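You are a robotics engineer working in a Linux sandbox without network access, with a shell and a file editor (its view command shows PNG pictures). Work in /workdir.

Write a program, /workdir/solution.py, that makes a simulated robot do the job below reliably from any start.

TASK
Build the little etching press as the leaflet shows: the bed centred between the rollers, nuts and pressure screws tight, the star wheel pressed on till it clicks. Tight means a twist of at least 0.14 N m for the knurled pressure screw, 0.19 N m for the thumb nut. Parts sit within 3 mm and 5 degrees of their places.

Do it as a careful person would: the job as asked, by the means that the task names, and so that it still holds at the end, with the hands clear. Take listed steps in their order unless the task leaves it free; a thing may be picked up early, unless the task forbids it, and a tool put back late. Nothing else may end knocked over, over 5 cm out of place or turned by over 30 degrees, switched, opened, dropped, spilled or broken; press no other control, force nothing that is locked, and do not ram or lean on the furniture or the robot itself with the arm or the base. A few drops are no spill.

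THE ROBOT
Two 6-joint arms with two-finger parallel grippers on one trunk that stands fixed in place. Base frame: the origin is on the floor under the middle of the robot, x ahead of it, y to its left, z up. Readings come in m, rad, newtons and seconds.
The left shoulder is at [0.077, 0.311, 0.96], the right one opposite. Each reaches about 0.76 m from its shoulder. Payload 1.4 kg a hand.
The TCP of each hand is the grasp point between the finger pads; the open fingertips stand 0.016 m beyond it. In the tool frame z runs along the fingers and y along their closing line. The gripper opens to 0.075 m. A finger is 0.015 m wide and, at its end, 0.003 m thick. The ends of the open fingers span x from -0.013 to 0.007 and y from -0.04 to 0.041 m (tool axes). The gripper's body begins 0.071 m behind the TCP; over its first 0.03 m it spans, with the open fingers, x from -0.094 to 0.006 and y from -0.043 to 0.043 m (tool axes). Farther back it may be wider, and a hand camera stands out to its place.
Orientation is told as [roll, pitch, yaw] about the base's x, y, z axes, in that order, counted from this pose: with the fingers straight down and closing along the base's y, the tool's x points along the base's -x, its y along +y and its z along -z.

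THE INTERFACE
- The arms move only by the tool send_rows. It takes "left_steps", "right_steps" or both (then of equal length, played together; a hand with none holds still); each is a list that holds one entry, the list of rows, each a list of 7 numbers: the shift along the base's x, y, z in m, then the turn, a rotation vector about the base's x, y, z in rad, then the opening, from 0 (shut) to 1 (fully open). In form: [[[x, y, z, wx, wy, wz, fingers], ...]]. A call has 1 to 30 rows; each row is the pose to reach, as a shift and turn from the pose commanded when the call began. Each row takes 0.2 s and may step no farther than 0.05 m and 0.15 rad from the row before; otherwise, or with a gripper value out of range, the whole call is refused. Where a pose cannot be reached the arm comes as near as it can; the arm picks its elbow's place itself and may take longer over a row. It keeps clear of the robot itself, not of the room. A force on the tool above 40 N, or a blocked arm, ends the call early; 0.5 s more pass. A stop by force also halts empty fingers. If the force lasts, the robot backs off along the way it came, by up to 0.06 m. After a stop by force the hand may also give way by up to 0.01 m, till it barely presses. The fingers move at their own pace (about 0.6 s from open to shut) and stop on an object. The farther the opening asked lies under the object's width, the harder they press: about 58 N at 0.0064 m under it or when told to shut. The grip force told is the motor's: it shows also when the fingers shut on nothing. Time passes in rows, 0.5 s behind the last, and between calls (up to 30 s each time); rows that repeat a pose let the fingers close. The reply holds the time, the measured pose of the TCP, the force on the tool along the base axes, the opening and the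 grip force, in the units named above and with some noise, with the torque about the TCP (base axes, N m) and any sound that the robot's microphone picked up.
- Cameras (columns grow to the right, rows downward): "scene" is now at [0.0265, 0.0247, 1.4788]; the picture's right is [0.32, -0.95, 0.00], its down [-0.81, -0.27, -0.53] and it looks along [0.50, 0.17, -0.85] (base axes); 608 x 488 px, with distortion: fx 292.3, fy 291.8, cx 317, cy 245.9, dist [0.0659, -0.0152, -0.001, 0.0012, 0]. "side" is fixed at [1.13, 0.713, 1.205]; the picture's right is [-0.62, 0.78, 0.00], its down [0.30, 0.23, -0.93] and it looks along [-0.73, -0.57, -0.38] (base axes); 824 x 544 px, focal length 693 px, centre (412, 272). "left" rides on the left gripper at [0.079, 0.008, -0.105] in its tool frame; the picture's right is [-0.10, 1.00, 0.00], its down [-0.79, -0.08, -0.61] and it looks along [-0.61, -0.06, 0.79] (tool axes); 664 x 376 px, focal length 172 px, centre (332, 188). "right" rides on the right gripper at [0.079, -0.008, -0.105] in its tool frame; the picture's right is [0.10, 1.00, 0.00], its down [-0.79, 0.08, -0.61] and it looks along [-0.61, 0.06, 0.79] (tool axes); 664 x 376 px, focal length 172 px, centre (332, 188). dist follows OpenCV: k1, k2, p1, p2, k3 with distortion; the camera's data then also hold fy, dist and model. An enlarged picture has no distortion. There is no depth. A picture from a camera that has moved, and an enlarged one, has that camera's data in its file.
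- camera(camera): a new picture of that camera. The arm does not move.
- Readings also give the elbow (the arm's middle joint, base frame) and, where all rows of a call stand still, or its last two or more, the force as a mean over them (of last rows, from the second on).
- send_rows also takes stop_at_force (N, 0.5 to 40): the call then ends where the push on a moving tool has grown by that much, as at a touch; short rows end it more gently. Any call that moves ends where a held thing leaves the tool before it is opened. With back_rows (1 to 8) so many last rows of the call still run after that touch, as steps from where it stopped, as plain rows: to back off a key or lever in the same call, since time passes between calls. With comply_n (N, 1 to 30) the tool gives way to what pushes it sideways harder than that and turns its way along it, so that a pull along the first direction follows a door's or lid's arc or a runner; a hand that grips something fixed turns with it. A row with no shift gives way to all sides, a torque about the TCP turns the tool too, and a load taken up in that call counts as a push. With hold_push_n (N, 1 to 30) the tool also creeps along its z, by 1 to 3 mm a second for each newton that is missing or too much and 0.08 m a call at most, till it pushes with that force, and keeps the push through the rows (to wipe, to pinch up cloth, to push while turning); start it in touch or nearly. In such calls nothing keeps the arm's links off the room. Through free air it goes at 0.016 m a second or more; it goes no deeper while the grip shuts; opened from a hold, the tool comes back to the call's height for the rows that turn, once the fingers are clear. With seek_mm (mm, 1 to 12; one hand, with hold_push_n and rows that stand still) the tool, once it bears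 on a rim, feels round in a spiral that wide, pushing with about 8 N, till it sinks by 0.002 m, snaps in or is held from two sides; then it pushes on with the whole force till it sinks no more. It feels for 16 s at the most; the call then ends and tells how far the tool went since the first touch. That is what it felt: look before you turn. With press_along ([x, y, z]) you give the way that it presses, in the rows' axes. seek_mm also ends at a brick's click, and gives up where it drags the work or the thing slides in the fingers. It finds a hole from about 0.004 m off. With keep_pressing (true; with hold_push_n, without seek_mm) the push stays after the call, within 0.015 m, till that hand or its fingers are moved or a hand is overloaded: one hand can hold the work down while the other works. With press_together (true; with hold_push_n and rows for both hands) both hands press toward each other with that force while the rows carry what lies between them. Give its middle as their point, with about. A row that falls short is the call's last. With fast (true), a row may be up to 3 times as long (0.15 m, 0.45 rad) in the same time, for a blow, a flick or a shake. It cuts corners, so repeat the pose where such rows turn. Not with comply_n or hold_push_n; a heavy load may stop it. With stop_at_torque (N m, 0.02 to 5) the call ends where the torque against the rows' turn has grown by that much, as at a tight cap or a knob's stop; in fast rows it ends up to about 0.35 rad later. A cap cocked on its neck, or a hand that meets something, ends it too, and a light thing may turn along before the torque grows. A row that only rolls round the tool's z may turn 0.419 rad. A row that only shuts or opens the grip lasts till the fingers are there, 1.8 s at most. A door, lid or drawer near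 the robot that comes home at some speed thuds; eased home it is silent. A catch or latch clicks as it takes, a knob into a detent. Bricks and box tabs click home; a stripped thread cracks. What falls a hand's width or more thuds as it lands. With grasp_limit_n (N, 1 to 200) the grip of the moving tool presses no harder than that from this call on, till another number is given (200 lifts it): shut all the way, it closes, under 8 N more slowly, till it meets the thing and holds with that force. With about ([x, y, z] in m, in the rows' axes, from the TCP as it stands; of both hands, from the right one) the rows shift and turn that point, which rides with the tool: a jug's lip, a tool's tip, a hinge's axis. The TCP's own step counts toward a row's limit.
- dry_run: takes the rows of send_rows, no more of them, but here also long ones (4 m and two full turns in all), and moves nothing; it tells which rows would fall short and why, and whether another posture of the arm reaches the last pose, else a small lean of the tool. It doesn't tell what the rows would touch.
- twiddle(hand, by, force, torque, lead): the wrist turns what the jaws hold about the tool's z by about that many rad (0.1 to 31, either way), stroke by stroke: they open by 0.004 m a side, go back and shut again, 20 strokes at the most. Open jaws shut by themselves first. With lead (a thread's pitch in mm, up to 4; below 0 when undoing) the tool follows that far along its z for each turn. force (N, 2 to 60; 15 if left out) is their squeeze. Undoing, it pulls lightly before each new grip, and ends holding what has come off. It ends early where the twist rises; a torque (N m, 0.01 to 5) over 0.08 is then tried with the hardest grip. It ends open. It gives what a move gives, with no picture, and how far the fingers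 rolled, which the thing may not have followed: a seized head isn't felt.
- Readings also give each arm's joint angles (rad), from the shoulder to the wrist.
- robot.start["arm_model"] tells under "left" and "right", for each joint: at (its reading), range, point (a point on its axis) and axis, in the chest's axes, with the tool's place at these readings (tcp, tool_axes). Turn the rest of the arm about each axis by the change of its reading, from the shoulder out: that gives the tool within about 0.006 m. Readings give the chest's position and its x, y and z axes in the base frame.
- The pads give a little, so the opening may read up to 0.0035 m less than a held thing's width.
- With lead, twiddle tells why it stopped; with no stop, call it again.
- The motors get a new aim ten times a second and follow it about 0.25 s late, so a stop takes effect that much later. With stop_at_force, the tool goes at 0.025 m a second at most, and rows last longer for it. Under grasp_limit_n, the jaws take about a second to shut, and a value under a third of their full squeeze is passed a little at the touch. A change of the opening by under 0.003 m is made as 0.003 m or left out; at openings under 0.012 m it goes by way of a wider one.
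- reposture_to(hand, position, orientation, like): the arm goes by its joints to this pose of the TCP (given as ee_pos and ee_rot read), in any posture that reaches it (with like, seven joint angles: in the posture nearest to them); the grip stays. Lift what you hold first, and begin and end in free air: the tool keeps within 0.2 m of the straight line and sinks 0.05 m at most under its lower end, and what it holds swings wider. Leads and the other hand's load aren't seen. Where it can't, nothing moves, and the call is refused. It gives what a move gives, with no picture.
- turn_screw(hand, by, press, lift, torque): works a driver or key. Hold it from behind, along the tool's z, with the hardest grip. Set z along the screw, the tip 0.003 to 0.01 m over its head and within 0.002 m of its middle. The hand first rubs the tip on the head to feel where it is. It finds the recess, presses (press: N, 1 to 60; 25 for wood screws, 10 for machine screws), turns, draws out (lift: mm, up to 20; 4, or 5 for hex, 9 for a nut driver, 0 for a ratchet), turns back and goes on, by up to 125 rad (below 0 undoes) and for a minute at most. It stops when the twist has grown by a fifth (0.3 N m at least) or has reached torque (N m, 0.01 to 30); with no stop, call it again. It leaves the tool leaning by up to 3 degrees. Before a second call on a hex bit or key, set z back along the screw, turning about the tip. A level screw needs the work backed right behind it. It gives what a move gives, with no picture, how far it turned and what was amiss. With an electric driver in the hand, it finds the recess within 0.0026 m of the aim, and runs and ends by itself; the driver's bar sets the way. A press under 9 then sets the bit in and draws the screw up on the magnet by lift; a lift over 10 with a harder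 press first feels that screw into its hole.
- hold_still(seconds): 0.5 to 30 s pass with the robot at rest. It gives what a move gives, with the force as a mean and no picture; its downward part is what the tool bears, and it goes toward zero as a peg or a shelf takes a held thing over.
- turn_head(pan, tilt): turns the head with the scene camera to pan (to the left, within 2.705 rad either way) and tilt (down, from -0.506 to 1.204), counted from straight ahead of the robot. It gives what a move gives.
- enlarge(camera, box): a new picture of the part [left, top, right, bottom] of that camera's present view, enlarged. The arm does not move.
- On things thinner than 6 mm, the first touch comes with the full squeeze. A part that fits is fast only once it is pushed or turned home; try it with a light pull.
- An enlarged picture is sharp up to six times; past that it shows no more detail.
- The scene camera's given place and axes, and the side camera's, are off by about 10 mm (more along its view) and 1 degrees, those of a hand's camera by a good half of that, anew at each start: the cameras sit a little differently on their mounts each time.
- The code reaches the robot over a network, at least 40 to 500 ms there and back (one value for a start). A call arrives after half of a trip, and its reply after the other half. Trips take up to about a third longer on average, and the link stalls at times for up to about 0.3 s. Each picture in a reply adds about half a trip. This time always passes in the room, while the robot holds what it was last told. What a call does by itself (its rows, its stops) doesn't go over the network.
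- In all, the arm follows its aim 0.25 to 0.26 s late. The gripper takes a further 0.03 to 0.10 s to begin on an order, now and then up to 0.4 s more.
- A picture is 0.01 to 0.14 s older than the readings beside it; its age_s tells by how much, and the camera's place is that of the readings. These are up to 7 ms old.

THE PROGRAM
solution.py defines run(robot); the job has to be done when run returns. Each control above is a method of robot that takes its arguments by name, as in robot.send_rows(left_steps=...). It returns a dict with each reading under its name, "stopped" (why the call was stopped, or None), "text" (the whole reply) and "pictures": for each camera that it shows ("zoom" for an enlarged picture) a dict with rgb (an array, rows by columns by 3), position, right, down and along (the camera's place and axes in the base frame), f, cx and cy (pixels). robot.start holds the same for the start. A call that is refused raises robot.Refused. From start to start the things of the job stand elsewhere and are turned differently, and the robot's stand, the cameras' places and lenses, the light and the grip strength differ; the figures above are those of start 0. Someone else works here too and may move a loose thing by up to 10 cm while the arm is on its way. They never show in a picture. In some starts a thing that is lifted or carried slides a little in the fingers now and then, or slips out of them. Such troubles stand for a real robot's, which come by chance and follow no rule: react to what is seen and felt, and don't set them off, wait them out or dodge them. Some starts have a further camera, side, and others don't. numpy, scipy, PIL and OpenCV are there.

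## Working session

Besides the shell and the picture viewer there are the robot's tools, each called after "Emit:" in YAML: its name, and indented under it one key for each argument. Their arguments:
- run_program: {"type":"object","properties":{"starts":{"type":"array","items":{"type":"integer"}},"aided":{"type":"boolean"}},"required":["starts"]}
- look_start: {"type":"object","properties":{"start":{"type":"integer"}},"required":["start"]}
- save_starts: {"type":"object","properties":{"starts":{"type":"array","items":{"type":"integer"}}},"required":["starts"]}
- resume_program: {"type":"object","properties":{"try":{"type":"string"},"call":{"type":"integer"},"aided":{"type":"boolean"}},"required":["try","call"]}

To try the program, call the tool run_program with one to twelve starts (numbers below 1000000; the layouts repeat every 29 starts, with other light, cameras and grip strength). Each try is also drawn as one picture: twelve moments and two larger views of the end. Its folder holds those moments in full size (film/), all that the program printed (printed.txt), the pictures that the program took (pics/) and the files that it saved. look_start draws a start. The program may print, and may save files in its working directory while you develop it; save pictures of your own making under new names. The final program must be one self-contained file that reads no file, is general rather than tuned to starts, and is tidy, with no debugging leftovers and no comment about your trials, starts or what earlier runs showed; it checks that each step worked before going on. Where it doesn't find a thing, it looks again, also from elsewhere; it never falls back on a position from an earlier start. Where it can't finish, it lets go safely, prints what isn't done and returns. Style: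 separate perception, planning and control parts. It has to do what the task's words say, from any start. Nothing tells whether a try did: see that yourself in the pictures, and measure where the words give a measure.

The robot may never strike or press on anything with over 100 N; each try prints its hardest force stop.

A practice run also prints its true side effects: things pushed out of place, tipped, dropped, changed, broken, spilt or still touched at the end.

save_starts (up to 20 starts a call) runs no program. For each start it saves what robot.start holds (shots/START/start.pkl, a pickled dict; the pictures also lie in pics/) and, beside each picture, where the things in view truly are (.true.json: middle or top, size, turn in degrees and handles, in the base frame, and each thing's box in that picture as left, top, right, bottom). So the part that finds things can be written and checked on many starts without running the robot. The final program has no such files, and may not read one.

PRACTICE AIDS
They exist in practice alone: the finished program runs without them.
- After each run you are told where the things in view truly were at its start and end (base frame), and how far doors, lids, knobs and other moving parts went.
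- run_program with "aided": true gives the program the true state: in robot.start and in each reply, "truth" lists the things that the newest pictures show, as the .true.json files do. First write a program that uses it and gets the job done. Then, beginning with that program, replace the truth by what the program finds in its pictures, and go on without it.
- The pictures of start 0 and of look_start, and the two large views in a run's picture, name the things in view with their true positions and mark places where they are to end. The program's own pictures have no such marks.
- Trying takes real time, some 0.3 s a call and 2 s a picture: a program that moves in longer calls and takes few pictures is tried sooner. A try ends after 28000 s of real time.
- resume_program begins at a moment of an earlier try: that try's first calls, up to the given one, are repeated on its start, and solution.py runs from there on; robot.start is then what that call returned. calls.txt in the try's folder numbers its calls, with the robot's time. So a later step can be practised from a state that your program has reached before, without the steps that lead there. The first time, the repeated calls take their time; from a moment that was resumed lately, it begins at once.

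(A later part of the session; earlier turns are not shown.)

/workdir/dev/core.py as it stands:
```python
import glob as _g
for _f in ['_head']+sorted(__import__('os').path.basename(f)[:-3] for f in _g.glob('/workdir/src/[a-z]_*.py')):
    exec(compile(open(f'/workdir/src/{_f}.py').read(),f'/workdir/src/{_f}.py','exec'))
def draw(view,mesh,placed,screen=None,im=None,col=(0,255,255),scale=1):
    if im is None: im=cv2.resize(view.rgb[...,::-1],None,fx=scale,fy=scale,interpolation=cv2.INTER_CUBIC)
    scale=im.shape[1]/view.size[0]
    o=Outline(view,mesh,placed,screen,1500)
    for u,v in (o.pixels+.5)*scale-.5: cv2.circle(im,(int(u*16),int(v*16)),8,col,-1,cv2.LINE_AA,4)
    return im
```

```bash
cd /workdir; cat src/o_job.py
```

```text
# ======================================================================================
# The job: the leaflet, step by step
# ======================================================================================
TRIES_A_STEP = 8


class Builder:
    """Fills the leaflet's seats in their order, and looks again after whatever goes amiss."""

    def __init__(self, robot):
        self.worker = Worker(robot)
        self.bench = self.worker.bench
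        self.done, self.home, self.troubles = [], None, (Mishap, robot.Refused, ValueError)

    def holder(self):
        return next((arm for arm in self.worker.arms.values() if arm.held), None)

    def put_aside(self, arm):
        spot = aside_spot(self.bench, arm.chain, arm.held, inverse(arm.grip), arm.width)
        self.worker.set_down(arm, spot)

    def make_room(self):
        """Brings out the parts that the press will hem in, with the stand slid aside meanwhile if need be."""
        worker, bench = self.worker, self.bench
        for kind in SMALL_PARTS:
            seats, later = SEATS_OF[kind], foreseen(bench, kind, self.home)
            for thing in bench.loose(kind):
                if hemmed_in(later, worker.chains, thing):
                    log('HEMMED', kind.name, thing.at[:2, 3])
                    slide_stand(worker, roomier_stand(bench, worker.chains, thing))
                    transfer = thing in bench.things and staging_transfer(bench, worker.chains, seats, [thing], later)
                    if not transfer:
                        raise Mishap(f"no hand gets at the {kind.name}")
                    worker.set_down(worker.take(transfer), transfer.spot)
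        if apart(bench.stand, self.home)[0] > 0.03:
            slide_stand(worker, self.home)

    def seek(self, seats):
        """Looks for a lost part: first in the seats that it was meant for, then all over the table."""
        bench, kind = self.bench, seats[0].kind
        for seat in seats + [RIGHT_SCREW] * (seats == [LEFT_SCREW]):
            if kind in bench.lacking() and seat.upright and not bench.occupant(seat):
                self.worker.park_both()
                at = self.worker.look_into(seat)
                if at is not None:
                    bench.things.append(Thing(kind, at, True) if seat in seats else Thing(kind, bench.stand @ at))
        if kind in bench.lacking():
            self.worker.search()

    def fetch(self, seats):
        """Takes a part for one of the seats in hand, moving it first if need be; returns the arm and the seat."""
        worker, bench, kind = self.worker, self.bench, seats[0].kind
        arm = self.holder()
        if arm:
            relay = [RIGHT_SCREW] * (seats == [LEFT_SCREW] and arm.hand == "right")
            seat = worker.sees_grip(arm) and (easiest_seat(bench, arm, seats) or easiest_seat(bench, arm, relay))
            if seat in seats:
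                return arm, seat
            if seat:
                put_on_thread(worker, arm, seat, for_good=False)
            else:
                self.put_aside(arm)
        if not bench.loose(kind):
            raise Mishap(f"no {kind.name} is in sight")
        for _ in range(6):
            transfer = next_transfer(bench, worker.chains, seats) or clearing_transfer(bench, worker.chains, seats)
            if transfer is None:
                self.make_room()
                break
            arm = worker.take(transfer)
            if transfer.seat in seats:
                return arm, transfer.seat
            if transfer.seat:
                put_on_thread(worker, arm, transfer.seat, for_good=False)
            else:
                worker.set_down(arm, transfer.spot)
        raise Mishap(f"no hand can bring a {kind.name} to its place")

    def advance(self, seats):
        """Fills one of the seats, or finishes the one that was begun."""
        worker, kind = self.worker, seats[0].kind
        self.seek(seats)
        seat = next((seat for seat in seats if self.bench.occupant(seat)), None)
        if seat is None:
            arm, seat = self.fetch(seats)
            fit = put_on_thread if kind in THREADS else press_wheel_on if kind is WHEEL else Worker.set_in
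            fit(worker, arm, seat)
        elif kind not in THREADS:
            worker.true_up(None, self.bench.occupant(seat), seat)
        if kind in THREADS:
            Turner(worker, self.bench.occupant(seat), seat).work()
        self.done.append(seat)
        log('DONE', kind.name, seat.at[:2, 3] * 1000)

    def centre_bed(self):
        self.worker.park_both()
        self.worker.true_up(None, self.bench.occupant(BED_SEAT), BED_SEAT)

    def persist(self, action):
        """Does something, and again after a new look at the bench if it goes amiss."""
        for tried in range(TRIES_A_STEP):
            try:
                if tried:
                    self.worker.recover()
                return action()
            except self.troubles as mishap:
                log('MISHAP', mishap, '' if isinstance(mishap, Mishap) else __import__('traceback').format_exc())
                log(snapshot(self, 'mishap'))
                print(f"trouble: {mishap}")
        raise Mishap("too many tries")

    def open_seats(self, seats):
        return [seat for seat in seats if seat not in self.done]

    def build(self):
        if not self.bench.things:  # resume
            self.worker.prepare()
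            log(compare(self.bench))
            self.worker.search()
            self.home = self.bench.stand
            log(snapshot(self, 'room'))
        if not self.done:  # resume
            with contextlib.suppress(Mishap):
                self.persist(self.make_room)
        for seats in LEAFLET:
            if LEFT_SCREW in self.open_seats(seats):
                self.persist(self.centre_bed)
            while self.open_seats(seats):
                log(snapshot(self, str(len(self.done))))
                self.persist(lambda: self.advance(self.open_seats(seats)))
        self.persist(self.centre_bed)

    def withdraw(self):
        """Leaves the hands empty and clear of the work."""
        if self.holder():
            self.put_aside(self.holder())
        self.worker.park_both()


def run(robot):
    builder = Builder(robot)
    for action in (builder.build, builder.withdraw):
        try:
            action()
        except builder.troubles as mishap:
            print(f"stopped: {mishap}")
    left = [seat.kind.name for seats in LEAFLET for seat in builder.open_seats(seats)]
    print("not done: " + ", ".join(left) if left else "the press is built")
```

```bash
cd /workdir; echo "released" > dev/flags.txt; cat dev/resume.txt; cat dev/harness.py; cat dev/lg.sh
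```

```text
/workdir/runs/050_start121/state_11.pkl
"""dev only: logging of fits, state snapshots for resume_program"""
import core,os,pickle,io,time,json,sys
from core import *
LOG=[None];N=[0];T0=time.time();ROBOT=[None]
def log(*a):
    if a==(None,): return
    if LOG[0] is None: LOG[0]=open('log.txt','a')
    r=ROBOT[0]
    print(f'[{r.calls if r else 0:4d} {r.t if r else 0:6.1f} {time.time()-T0:4.0f}]',*[np.round(x,2).tolist() if isinstance(x,np.ndarray) else f'{x:.3f}' if isinstance(x,float) else x for x in a],file=LOG[0],flush=True)
core.log=log
SEEN={}
def watch(T):
    for t in T:
        if t['name'] in ('press stand','press bed'):
            v=np.r_[np.array(t['centre'])*1000,t['yaw']];o=SEEN.get(t['name'])
            if (o is None or np.abs(v-o).max()>1.5) and (t['name']=='press stand' or abs(v[2]-841)<2): log('MOVED',t['name'],v);SEEN[t['name']]=v
class Abort(BaseException): pass
class Counted:
    def __init__(s,r,calls=0): s._r=r;s.calls=calls;s.t=r.start.get('time_s',0);s.start=r.start;s.Refused=r.Refused;s.truth=r.start.get('truth')
    def __getattr__(s,n):
        f=getattr(s._r,n)
        def g(**k):
            out=f(**k);s.calls+=1;s.t=out.get('time_s',s.t)
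            if out.get('truth') is not None: s.truth=out['truth'];watch(s.truth)
            for key in out:
                if 'out of reach' in key: log('SHORT',key[:5],out[key])
            if out.get('stopped'): log('STOP',out['stopped'])
            for l in out.get('text','').split('\n') if n!='enlarge' else ():
                if l and not l.startswith(('left','right','time_s','chest','head pan')) and not out.get('stopped'): log('TEXT',l[:200])
            odd=[k for k in out if not k.startswith(('left','right','time_s','chest','head pan','text','pictures','stopped','truth'))]
            return out
        return g
def save(shot,mesh,placed,screen,tag,fit=None):
    os.makedirs('ov',exist_ok=True);N[0]+=1
    im=draw(shot,mesh,placed,screen);cv2.putText(im,tag,(4,im.shape[0]-8),0,.6,(255,255,255),2)
    cv2.imwrite(f'ov/{N[0]:04d}.jpg',im,[1,88]);return N[0]
_track=Eyes.track
def track(s,shot,mesh,predict,play,screen,sure=SURE):
    before=predict(s.calibration.state);f=_track(s,shot,mesh,predict,play,screen,sure)
    tag=f'{shot.name} {f.score:.2f} n{f.count} f{shot.f:.0f}'
    log('track',save(shot,mesh,f.placed,screen,tag),tag,'innov',(pose_twist(inverse(before)@f.placed)*1000).round(1),'resid',(pose_twist(inverse(predict(s.calibration.state))@f.placed)*1000).round(1));return f
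Eyes.track=track
_lying=Eyes.lying
def lying(s,shot,kind,rest,guesses,radius,without=(),*a,**k):
    r=_lying(s,shot,kind,rest,guesses,radius,without,*a,**k)
    if (shot.f>1000 or shot.name!='scene') and (r.score>.45 or len(guesses)<4 and not rest.turn.any()):
        tag=f'{shot.name} {kind.name} r{norm(rest.turn)/DEG:.0f} {r.score:.2f} e{r.evidence:.0f} f{shot.f:.0f}'
        log('lying',save(shot,kind.mesh,inverse(shot.camera)@r.at,shot.screen(s.bench,kind,r.at,without),tag),tag,(r.at[:3,3]*1000).round(1),'%.1f'%(yaw_of(r.at)/DEG))
    return r
Eyes.lying=lying
KINDS={k.name:k for k in PARTS+(STAND,HOLDER,CRADLE)}
SEATS=[s for g in LEAFLET for s in g]
def snapshot(obj,name):
    if name=='mishap': name+=str(ROBOT[0].calls);MISHAPS.append(len(obj.done))
    class P(pickle.Pickler):
        def persistent_id(s,o): return 'robot' if isinstance(o,Counted) else o.name if isinstance(o,Kind) else 'seat%d'%SEATS.index(o) if isinstance(o,Seat) else None
    with open(f'state_{name}.pkl','wb') as f: P(f).dump((ROBOT[0].calls,obj))
    log('SNAPSHOT',name,'call',ROBOT[0].calls)
    if MISHAPS.count(len(obj.done))>=4 or 'stop%s'%name in open('/workdir/dev/flags.txt').read().split(): raise Abort
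MISHAPS=[]
def restore(path):
    class U(pickle.Unpickler):
        def find_class(s,m,n): return getattr(ROBOT[0],'Refused',Mishap) if n=='Refused' else super().find_class(m,n)
        def persistent_load(s,i): return ROBOT[0] if i=='robot' else SEATS[int(i[4:])] if i.startswith('seat') else KINDS[i]
    calls,obj=U(open(path,'rb')).load()
    if ROBOT[0]: ROBOT[0].calls=calls
    return obj
def wrap_robot(r): ROBOT[0]=Counted(r);return ROBOT[0]
def start_number(): return int(os.getcwd().split('start')[-1].split('_')[0])
def compare(bench):
    from layouts import layout
    L=layout(start_number());S=[m for k,m in L if k is STAND][0];W=S@inverse(bench.stand)
    log('stand err',(pose_twist(inverse(S)@bench.stand)*1000).round(1))
    for k,m in L:
        c=[W@t.at for t in bench.things if t.kind is k]
        if k is STAND: continue
        if not c: log('MISSING',k.name,m[:3,3]);continue
        a=min(c,key=lambda a:norm(apply(a,k.middle)-apply(m,k.middle)));log(' ',k.name,((apply(a,k.middle)-apply(m,k.middle))*1000).round(1),'%.1f'%(wrap(yaw_of(a)-yaw_of(m),math.pi)/DEG))
_closely=Eyes.closely
def closely(s,shot,mesh,at,spread,screen,radius):
    fits=[];_r=core.refine
    def refine(*a,**k): fits.append(_r(*a,**k));return fits[-1]
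    core.refine=refine
    try: r=_closely(s,shot,mesh,at,spread,screen,radius)
    finally: core.refine=_r
    f=max(fits,key=lambda f:f.score);name=[k.name for k in KINDS.values() if k.mesh is mesh]
    tag=f'{shot.name} {name[0] if name else ""} {f.score:.2f} n{f.count} f{shot.f:.0f}'
    log('close',save(shot,mesh,f.placed if r is None else inverse(shot.camera)@r,screen,tag),tag,None if r is None else (pose_twist(inverse(at)@r)*1000).round(1));return r
Eyes.closely=closely
def resumed():
    """the snapshot named in /workdir/dev/resume.txt, if this run begins later than time 0"""
    if ROBOT[0].start.get('time_s',0)<1: return None
    path=open('/workdir/dev/resume.txt').read().strip();log('RESUME',path);return restore(path)
_follow=Arm.follow
def follow(s,postures,opening=None,lead=0.0,free=True,hold=1,**o):
    q0=s.q;r=_follow(s,postures,opening,lead,free,hold,**o);f=lambda v:' '.join('%5.0f'%x for x in v*1000)
    with open('moves.txt','a') as F: print(ROBOT[0].calls,s.hand[0],len(postures),int(free),'q',f(s.q),'| step',f(postures[-1]-q0),'| err',f(s.q-postures[-1]),'| bias',f(s.bias),file=F)
    return r
Arm.follow=follow

def truth(w,arm,seat,tag):
    r=ROBOT[0]
    if r.start.get('truth') is None and r.truth is None or tag not in open('/workdir/dev/flags.txt').read().split(): return
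    at=w.bench.stand@seat.at;w.eyes.shot_of(arm,seat.kind,at,.012)
    T=[t for t in (r.truth or []) if seat.kind.name.split()[-1] in t['name'] and norm(np.array(t['centre'])-apply(at,seat.kind.middle))<.04 and 'holder' not in t['name']]
    log('TRUTH',tag,[(t['centre'],t['yaw'],t['tilt']) for t in T],'F',arm.force,'M',arm.moment,'w %.4f'%arm.width,arm.reply[arm.hand+'_grasp_force'])
core.truth=truth

def rel(arm,seat,turn,stand,h=0): return (pose_twist(inverse(stand@seat.at@shift(z=h))@arm.tool@arm.grip@inverse(turn))*1000).round(1)
core.rel=rel

core.snapshot=snapshot;core.compare=compare
def main(robot):
    robot=wrap_robot(robot);old=resumed()
    if old is not None:
        def init(s,r): s.__dict__.update(old.__dict__)
        core.Builder.__init__=init
    try:
        if 'exp' in open('/workdir/dev/flags.txt').read().split():
            import exp;return exp.main(old)
        core.run(robot)
    except Abort: log('ABORT')
    except Exception:
        import traceback;log(traceback.format_exc());raise
#!/bin/bash
# lg.sh RUN START regex : compact log lines
d=$(ls -d /workdir/runs/$(printf %03d $((10#$1)))_start$2 | head -1)
sed 's/^\[ *\([0-9]*\) *\([0-9]*\)[.0-9]* *[0-9]*\]/\1 \2s/' $d/log.txt | grep -E "${3:-.}" | cut -c1-${4:-170}
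```

```bash
cd /workdir; dev/lg.sh 52 132 "MISHAP|DONE|take|grasp" 200 | tail -20; echo; dev/lg.sh 52 133 "MISHAP|DONE" 200 | tail
```

```text
244 321s take 0.022 [0.4, 1.1, -0.3, -1.9, 3.2, 0.9] [0.0, 1.5, 1.3]
247 324s take 0.000 [-0.5, -0.1, 0.2, -0.5, 1.1, -0.9] [-1.0, 0.1, 0.6]
248 324s take 0.000 [0.4, -0.8, -0.1, -0.2, 1.1, -0.0] [-1.0, 0.1, 0.6]
273 356s DONE bearing block [0.0, 59.0]
275 361s MISHAP the bridge is not where it was 
287 376s take 0.022 [-2.7, 0.5, -0.4, 1.0, -4.8, -3.8] [0.6, -0.3, 0.0]
290 379s take 0.000 [-0.3, 0.3, -0.5, 3.3, -22.9, 3.9] [-0.4, 0.0, -0.4]
292 380s take 0.000 [-0.1, 0.1, 0.7, 0.9, -10.5, -13.5] [0.0, 0.5, -0.2]
314 408s DONE bridge [0.0, 59.0]
317 417s take 0.022 [-0.2, 0.5, -0.8, 3.9, -1.1, -1.0] [-2.2, -0.1, 1.1]
321 421s take 0.000 [-0.8, 0.1, -1.0, -10.6, 6.7, 5.3] [-0.6, -0.2, 0.2]
323 423s take 0.000 [-0.6, -0.2, 0.0, -7.5, 4.7, 3.9] [0.5, 0.2, -0.6]
324 424s MISHAP the fingers missed the bridge 
337 444s take 0.022 [-0.5, 0.5, -0.2, 3.1, -2.7, -0.9] [-0.8, 0.0, 0.0]
343 450s take 0.000 [-2.8, 0.4, -0.7, 8.0, -5.5, 2.2] [-2.7, 0.0, 2.3]
348 455s take 0.000 [-4.6, 0.2, -0.4, -6.9, -21.6, -3.3] [2.2, -0.3, 1.4]
361 475s take 0.022 [1.6, -0.9, -0.1, 2.8, 4.1, -4.8] [-1.2, -0.2, 1.0]
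367 481s take 0.000 [-0.6, 0.7, -1.0, -18.6, 11.9, -0.1] [0.2, -0.1, -0.2]
369 483s take 0.000 [-0.2, 0.0, 0.1, 1.8, 0.1, -4.2] [1.8, 0.5, -1.3]
391 509s DONE bridge [0.0, -59.0]

103 153s DONE long drive roller [0.0, 0.0]
141 221s DONE bed [0.0, 0.0]
173 281s DONE short pressure roller [0.0, 0.0]
210 342s DONE bearing block [0.0, -59.0]
250 406s DONE bearing block [0.0, 59.0]
314 510s DONE bridge [0.0, 59.0]
336 562s MISHAP the bridge did not stay where it was put 
347 583s MISHAP the bridge is not where it was 
409 686s DONE bridge [0.0, -59.0]
```

```bash
cd /workdir; cat src/l_worker.py
```

```text
# ======================================================================================
# Control: taking parts and seating them
# ======================================================================================
class Mishap(Exception):
    """A move that did not work out."""


ENTRY_GAP, SUNK, HARDEST_GRIP = 0.0035, 0.0035, 200
LEANS = (0, -0.6, 0.6, -1, 1)
SEATED_PLAY = variances([0.002] * 3, [0.02] * 3)
PICK_SLACK = slackness((1, 1, 1), (2, 2, 2))
WEIGHTS = {DRIVE_ROLLER: 2.6, PRESSURE_ROLLER: 2.6, BED: 1.5}


class Worker:
    """The robot's two arms and its eyes at the bench."""

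    def __init__(self, robot):
        self.calibration = Calibration(robot.start)
        self.bench = Bench(self.calibration)
        self.eyes = Eyes(robot, self.calibration, self.bench)
        self.arms = {hand: Arm(robot, hand, self.calibration) for hand in HANDS}
        left, right = self.arms.values()
        left.other, right.other = right, left
        left.anchor_both()

    @property
    def chains(self):
        return {hand: arm.chain for hand, arm in self.arms.items()}

    def move(self, arm, goal, opening=None, spare=0.0):
        """Goes to a posture, over the things on the table."""
        balls = hand_balls(arm.hand, max(arm.width, opening or 0))
        if arm.held:
            balls = np.concatenate([balls, solid_balls(placed_solids(arm.held.kind, arm.grip))])
        climbs = (0.6, 0.4, 0.2, 0) if arm.held and arm.held.kind in (BLOCK, NUT) else (0,)
        path = self.bench.room().route(arm.chain, arm.q, goal, balls + [0, 0, 0, spare], climbs)
        if not arm.glide(path, opening=opening):
            raise Mishap(f"the {arm.hand} arm was stopped on its way: {arm.stopped}")

    def park(self, arm):
        if np.abs(arm.q - parked(arm.chain)).max() > 0.15:
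            self.move(arm, parked(arm.chain))

    def park_both(self):
        for arm in self.arms.values():
            self.park(arm)

    def travel(self, arm, goal, opening=None, spare=0.0):
        """Moves one arm to the work once the other is out of the way."""
        self.park(arm.other)
        self.move(arm, goal, opening, spare)

    def prepare(self):
        """Finds the stand, learns the errors of arms and cameras from views of it, and finds the parts."""
        bench, eyes = self.bench, self.eyes
        for arm in self.arms.values():
            arm.glide(densified(arm.chain, [arm.q, parked(arm.chain)], 0.01))
        eyes.turn_head(0.1, 1.0)
        if not eyes.find_stand():
            raise Mishap("the stand is not in sight")
        for arm in self.arms.values():
            views = viewpoints(arm.chain, self.calibration.mount(arm.hand), bench.room(),
                               apply(bench.stand, STAND.middle), (0.27, 0.33), bench.table + 0.21)
            for q, opening in zip(varied(views, arm.q, 6), (0.075, 0.055, 0.035, 0.02, 0.045, 0.075)):
                self.travel(arm, q, opening, 0.015)
                eyes.track_fingers(arm)
                eyes.track_stand(eyes.shot_of(arm, STAND, bench.stand, 0.02))
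            self.park(arm)
        self.calibration.pin_stand()
        self.look_round()

    def look_round(self):
        """With the arms out of sight, brings the bench up to date from the head."""
        eyes = self.eyes
        self.park_both()
        if eyes.follow_stand(None) is None and not eyes.find_stand_again():
            raise Mishap("the stand is not in sight")
        shots = eyes.overview()
        eyes.drop_moved(shots)
        eyes.add_missing(None, shots)
        eyes.add_carriers()
        self.bench.note_ground()

    def face(self, arm, target):
        """Brings the camera of an empty hand to where it has a good view of a point; tells whether it could."""
        q = None if arm.held else lookout(self.bench, arm.chain, self.calibration.mount(arm.hand), target)
        if q is not None:
            self.travel(arm, q, FULL_OPENING, 0.01)
        return q is not None

    def look_into(self, seat):
        """Looks from the head and from the hands for a lost part in a seat; gives its pose on the stand, or None."""
        for arm in (None, *self.arms.values()):
            if arm is None or self.face(arm, apply(self.bench.stand @ seat.at, seat.kind.bounds[-1] * EZ)):
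                height = self.eyes.in_seat(arm, seat)
                if height is not None:
                    return moved(seat.at, height * seat.out)
        return None

    def search(self):
        """Looks with the hands' cameras for the parts that are lacking, first behind the stand."""
        bench = self.bench
        targets = [apply(bench.stand, point) for point in ((0.17, 0, 0), (0.1, 0.14, 0), (0.1, -0.14, 0))]
        targets += [(x, y, bench.table) for x, y in ((0.55, -0.3), (0.55, 0.35), (0.33, -0.1), (0.33, 0.2))]
        for target, arm in itertools.product(np.array(targets), self.arms.values()):
            if not bench.lacking():
                break
            if self.face(arm, target):
                shot = self.eyes.shot(arm, target + np.array(list(itertools.product((-0.12, 0.12), (-0.12, 0.12), [0]))))
                self.eyes.add_missing(arm, [shot])

    def recover(self):
        """After a mishap: lets go of what is not truly held, draws the hands away and looks again."""
        for arm in self.arms.values():
            if arm.held:
                arm.set_fingers(0.0)
            if arm.held and arm.width < 0.004:
                self.bench.things.remove(arm.held)
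                arm.held, arm.load = None, (np.zeros(3), 0.0)
            if arm.tool[2, 3] < self.bench.table + 0.25:
                arm.set_fingers(0.0 if arm.held else max(arm.width + RELEASE_SPARE, 0.03))
                arm.straight(arm.chain.tool(raised(arm.chain, arm.q, arm.tool[2, 3] + 0.03)), 0.01, free=False)
        self.look_round()

    def sees_grip(self, arm):
        return self.eyes.in_hand(arm, self.eyes.shot_of(arm, arm.held.kind, arm.tool @ arm.grip))

    def take(self, transfer):
        """Picks up a loose part; returns the arm that holds it."""
        arm, thing, grasp, kind = self.arms[transfer.hand], transfer.thing, transfer.grasp, transfer.thing.kind
        log('TRANSFER', kind.name, transfer.hand, transfer.worth, 'makeshift' * transfer.makeshift, None if transfer.spot is None else transfer.spot[:2, 3], 'tilt', math.acos(-transfer.grasp[2, 2]) / DEG)
        planned = thing.at @ grasp
        self.travel(arm, arm.chain.joints(moved(planned, PICK_HOVER * EZ)), transfer.opening)
        for height in (0.022, 0.0, 0.0):
            blind = self.bench.room([thing]).blinds(arm.tool)
            confirmed = (blind or height == 0) and self.eyes.confirm(arm, thing)
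            if not (confirmed or blind or self.eyes.relocate(arm, thing)):
                self.bench.things.remove(thing)
                raise Mishap(f"the {kind.name} is not where it was")
            grasp = min(kind.alike @ grasp, key=lambda g: apart(thing.at @ g, planned)[1])
            goal = moved(thing.at @ grasp, height * EZ)
            if apart(goal, planned)[1] > 0.25:
                raise Mishap(f"the {kind.name} does not lie as it seemed to")
            if apart(goal, arm.tool)[0] > 0.004:
                arm.straight(goal, 0.01)
            arm.settle(goal, PINCH, PICK_SLACK, 4 if height == 0 else 0)
            log('take',height,(pose_twist(inverse(goal)@arm.tool)*1000).round(1),arm.force)
        if norm(apply(goal, PINCH) - apply(arm.tool, PINCH)) > 0.006:
            raise Mishap(f"the hand does not get to the {kind.name}")
        arm.set_fingers(0.0, grasp_limit_n=HARDEST_GRIP)
        log('width',arm.width,arm.force)
        least, most = (0.008, 0.04) if transfer.makeshift else (kind.width - 0.005, kind.width + 0.003)
        if not least < arm.width < most:
            raise Mishap(f"the fingers missed the {kind.name}")
        arm.held, arm.grip, thing.carried = thing, inverse(arm.tool) @ thing.at, True
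        arm.load = apply(arm.grip, kind.middle), WEIGHTS.get(kind, 0.0)
        goal = moved(arm.tool, PICK_HOVER * EZ)
        arm.straight(goal, 0.01)
        log('lifted',(pose_twist(inverse(goal)@arm.tool)*1000).round(1),arm.force,arm.moment,(arm.q-arm.chain.joints(goal))*1000)
        if arm.width < 0.004 or not self.sees_grip(arm) and not transfer.makeshift:
            raise Mishap(f"the {kind.name} is not in the hand")
        return arm

    def set_down(self, arm, spot):
        """Leaves the held part at a spot on the table."""
        kind = arm.held.kind
        grasps = kind.alike @ inverse(arm.grip)
        goal = spot @ grasps[middling(resting_ease(self.bench.room(), arm.chain, spot, grasps, arm.width + RELEASE_SPARE))]
        self.travel(arm, arm.chain.joints(moved(goal, PICK_HOVER * EZ)))
        arm.straight(moved(goal, 0.006 * EZ), 0.01)
        arm.straight(moved(goal, -0.004 * EZ), 0.004, free=False)
        log('down',(pose_twist(inverse(goal)@arm.tool)*1000).round(1),arm.force)
        finger_under = abs(arm.tool[2, 1]) > 0.5
        thing = self.release(arm, PICK_HOVER * (-arm.tool[:3, 2] if finger_under else EZ))
        thing.at, thing.rest = spot, min(kind.rests, key=lambda rest: abs(rest.axes[2, 2] - spot[2, 2]) + rest.lift)
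        if not (self.bench.room([thing]).blinds(arm.tool) or self.eyes.relocate(arm, thing, 0.02)):
            self.bench.things.remove(thing)
            raise Mishap(f"the {kind.name} did not stay where it was put")

    def seen_stand(self, arm):
        stand = self.eyes.follow_stand(arm)
        if stand is None:
            raise Mishap("the stand is not where it was")
        return stand

    def sight(self, arm, seat, stand):
        """From one close picture the grip anew, and the stand's pose as it bears on the seat."""
        kind = seat.kind
        reach = np.maximum(np.abs(kind.bounds) * 1.3, 0.026) * np.sign(kind.bounds - kind.middle) * [1, 1, 0]
        around = apply(moved(stand @ seat.at, stand[:3, :3] @ seat.out * (seat.entry - 0.026)), reach)
        shot = self.eyes.shot(arm, np.concatenate([around, apply(arm.tool @ arm.grip, kind.bounds)]))
        if not self.eyes.in_hand(arm, shot):
            raise Mishap(f"the {kind.name} is not in the hand")
        shot.near[1] = kind.mesh.without_edges().at(inverse(self.calibration.mount(arm.hand)) @ arm.grip)
        seen = self.eyes.stand_nearby(shot, stand)
        if seen is None:
            return self.seen_stand(arm)
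        return self.eyes.studs(shot, seen) if kind is NUT else seen

    def line_up(self, arm, seat, turn, stand, aside=np.zeros(3)):
        """Brings the held part to just before the seat's entry; returns the stand's pose as seen from there."""
        for _ in range(5):
            stand = self.sight(arm, seat, stand)
            out, point = stand[:3, :3] @ seat.out, arm.grip[:3, 3]
            throat = moved(stand @ seat.at @ turn @ inverse(arm.grip), seat.throat * out + aside)
            before_it = seat.entry + ENTRY_GAP - seat.throat
            goal = arm.dipped(throat, point, -before_it) if seat.upright else moved(throat, before_it * out)
            log('line',rel(arm,seat,turn,stand,seat.entry+ENTRY_GAP))
            if not arm.reaches(goal):
                raise Mishap(f"the {seat.kind.name} has slid in the fingers")
            before = arm.tool
            if np.any(np.greater(apart(goal, arm.tool), (0.004, 0.15))):
                arm.straight(goal, 0.006 + 0.02 * apart(goal, arm.tool)[1])
            arm.settle(goal, point, slackness(*seat.slack, stand))
            log('  ->',rel(arm,seat,turn,stand,seat.entry+ENTRY_GAP))
            if norm(apply(before, point) - apply(arm.tool, point)) < 0.0025:
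                break
        return stand

    def offset(self, arm, seat, stand):
        return (arm.tool @ arm.grip - stand @ seat.at)[:3, 3]

    def height(self, arm, seat, stand):
        """How far the held part is from its seat, along the way there."""
        return self.offset(arm, seat, stand) @ stand[:3, :3] @ seat.out

    def depthward(self, arm):
        """The level direction along the hand camera's view, in which that measures worst."""
        return unit((arm.tool @ self.calibration.mount(arm.hand))[:3, 2] * [1, 1, 0])

    def asides(self, arm):
        """Shifts of the aim for one try after another."""
        deep = self.depthward(arm)
        return [(deep * far + np.cross(EZ, deep) * wide) / 1000 for far, wide in
                ((0, 0), (0, 0), (0, 0), (-0.9, 0), (0.9, 0), (0, 0.7), (0, -0.7), (-1.8, 0), (1.8, 0))]

    def bring(self, arm, seat):
        """Carries the held part to the seat's hover; returns the turn that it will sit in."""
        stand, turn = self.bench.stand, seating_turn(self.bench, arm.chain, seat, arm.grip)
        if turn is None:
            raise Mishap(f"the {seat.kind.name} has slid in the fingers")
        goal = moved(stand @ seat.at @ turn @ inverse(arm.grip), stand[:3, :3] @ seat.out * seat.hover)
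        self.travel(arm, arm.chain.joints(goal))
        return turn

    def coax(self, arm, seat, stand, height):
        """Bears on the held part, straight down and to either side; tells whether it sank below a height."""
        for lean in LEANS:
            if self.height(arm, seat, stand) > height:
                push = 3 * (lean * stand[:3, 0] - EZ)
                arm.press(moved(arm.tool, 0.0006 * push), arm.grip[:3, 3], push)
                log('coax', lean, self.height(arm, seat, stand) * 1000, arm.force)
        return self.height(arm, seat, stand) <= height

    def lower(self, arm, seat, turn, stand):
        """Lowers the held part in stages; tells whether it got as far as the hand can take it."""
        home, point = stand @ seat.at @ turn @ inverse(arm.grip), arm.grip[:3, 3]
        heights = np.arange(0, seat.fall + 0.011, 0.002)
        gaps_, _ = self.bench.room().clearance(arm.chain, arm.chain.joints(moved(home, heights[:, None] * EZ)),
                                               hand_balls(arm.hand, arm.width + RELEASE_SPARE))
        last = max(heights[gaps_ < 0.001] + 0.002, default=0)
        drop = self.height(arm, seat, stand) - seat.throat + SUNK + 0.002
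        arm.press(arm.dipped(arm.tool, point, drop), point, np.zeros(3), 4)
        log('dip',rel(arm,seat,turn,stand),arm.force)
        if not self.coax(arm, seat, stand, seat.throat - SUNK):
            return False
        for height in list(np.arange(seat.throat - 0.014, last + 0.008, -0.03)) + [last + 0.003]:
            arm.straight(moved(home, height * EZ), 0.005, free=False, stop_at_force=10)
            log('lower',height,rel(arm,seat,turn,stand),arm.force)
            if not self.coax(arm, seat, stand, min(height + 0.008, seat.throat - SUNK - 0.004)):
                return False
        if seat.kind is BED:
            arm.settle(arm.dipped(home, point, -0.003), point, slackness(*seat.slack, stand), 3)
            arm.press(arm.dipped(arm.tool, point, self.height(arm, seat, stand) + 0.001), point, np.zeros(3))
            log('bed',rel(arm,seat,turn,stand),arm.force)
        for force in (0, 2, 4):
            if self.height(arm, seat, stand) > last + 0.001:
                arm.press(moved(home, last * EZ), point, -force * EZ)
                log('press',force,rel(arm,seat,turn,stand),arm.force)
        x, y, z = apply(inverse(stand @ seat.at), apply(arm.tool, point))
        return z < max(last, seat.fall) + 0.006 and math.hypot(x, y) < 0.007 and arm.width > seat.kind.width - 0.005

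    def draw_back(self, arm, seat, stand):
        """Takes the held part out of the seat again, to a little before its entry; tells whether it came."""
        out = stand[:3, :3] @ seat.out
        arm.straight(moved(arm.tool, (seat.entry + 0.007 - self.height(arm, seat, stand)) * out), 0.008, free=False)
        log('drawn back', seat.kind.name, (self.height(arm, seat, stand) - seat.entry) * 1000)
        return self.height(arm, seat, stand) > seat.entry

    def release(self, arm, way):
        """Opens the fingers a little and draws the hand back by a shift."""
        thing, arm.held, arm.load = arm.held, None, (np.zeros(3), 0.0)
        thing.at, thing.carried, thing.rest = arm.tool @ arm.grip, False, thing.kind.rests[0]
        arm.follow([arm.q], free=False, hold=0)
        arm.set_fingers(arm.width + RELEASE_SPARE + 0.001)
        arm.straight(moved(arm.tool, way), 0.012)
        return thing

    def set_in(self, arm, seat):
        """Lowers the held part into a seat where it rests by its weight."""
        turn = self.bring(arm, seat)
        stand = self.seen_stand(arm)
        for aside in self.asides(arm)[1:]:
            stand = self.line_up(arm, seat, turn, stand, aside)
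            if self.lower(arm, seat, turn, stand):
                break
            self.draw_back(arm, seat, stand)
        else:
            raise Mishap(f"the {seat.kind.name} does not go in")
        thing = self.release(arm, seat.hover * EZ)
        thing.at, thing.fitted = seat.at, True
        self.true_up(arm, thing, seat)

    def survey(self, arm, thing, seat):
        """Where a camera sees a fitted part and its seat; one that doesn't show counts as where it last was."""
        kind, stand = thing.kind, self.seen_stand(arm)
        home, slip = stand @ seat.at, 0.02 * (kind is BED)
        shot = self.eyes.shot_of(arm, kind, stand @ thing.at, 0.01 + slip / 2)
        at = self.eyes.closely(shot, kind.mesh, stand @ thing.at, SEATED_PLAY + variances([slip, 0, 0], [0] * 3),
                               shot.screen(self.bench, kind, home, [thing]), 0.012)
        log('seated', None if at is None else (pose_twist(inverse(home) @ at) * 1000).round(1))
        if at is not None:
            thing.at = pose(seat.at[:3, :3], apply(inverse(stand), at[:3, 3]))
        return stand @ thing.at, home

    def true_up(self, arm, thing, seat):
        """While a part is seen to be off its seat, takes hold of it again and moves it there."""
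        limits = [0.0016 if thing.kind is BED else 0.0035, 0.0035, 0.003]
        for _ in range(5):
            at, home = self.survey(arm, thing, seat)
            if (np.abs(apply(inverse(home), at[:3, 3])) < limits).all():
                thing.at = seat.at
                return
            transfer = regrasp(self.bench, self.chains, thing, at)
            if transfer is None:
                break
            arm = self.arms[transfer.hand]
            self.travel(arm, arm.chain.joints(moved(at @ transfer.grasp, PICK_HOVER * EZ)), transfer.opening)
            at, home = self.survey(arm, thing, seat)
            arm.straight(at @ transfer.grasp, 0.01)
            arm.settle(at @ transfer.grasp, PINCH, PICK_SLACK)
            arm.set_fingers(0.0, grasp_limit_n=HARDEST_GRIP)
            for force in (0, 1, 2, 4, 6):
                at, home = self.survey(arm, thing, seat)
                way = home[:3, :3] @ (apply(inverse(home), at[:3, 3]) * ([-1, 0, 0] if thing.kind is BED else -1))
                if norm(way) < 0.5 * limits[0]:
                    break
                arm.press(moved(arm.tool, way), PINCH, force * unit(way))
            arm.follow([arm.q], free=False, hold=0)
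            arm.set_fingers(transfer.opening)
            arm.straight(moved(arm.tool, PICK_HOVER * EZ), 0.012)
        raise Mishap(f"the {thing.kind.name} does not sit true")
```

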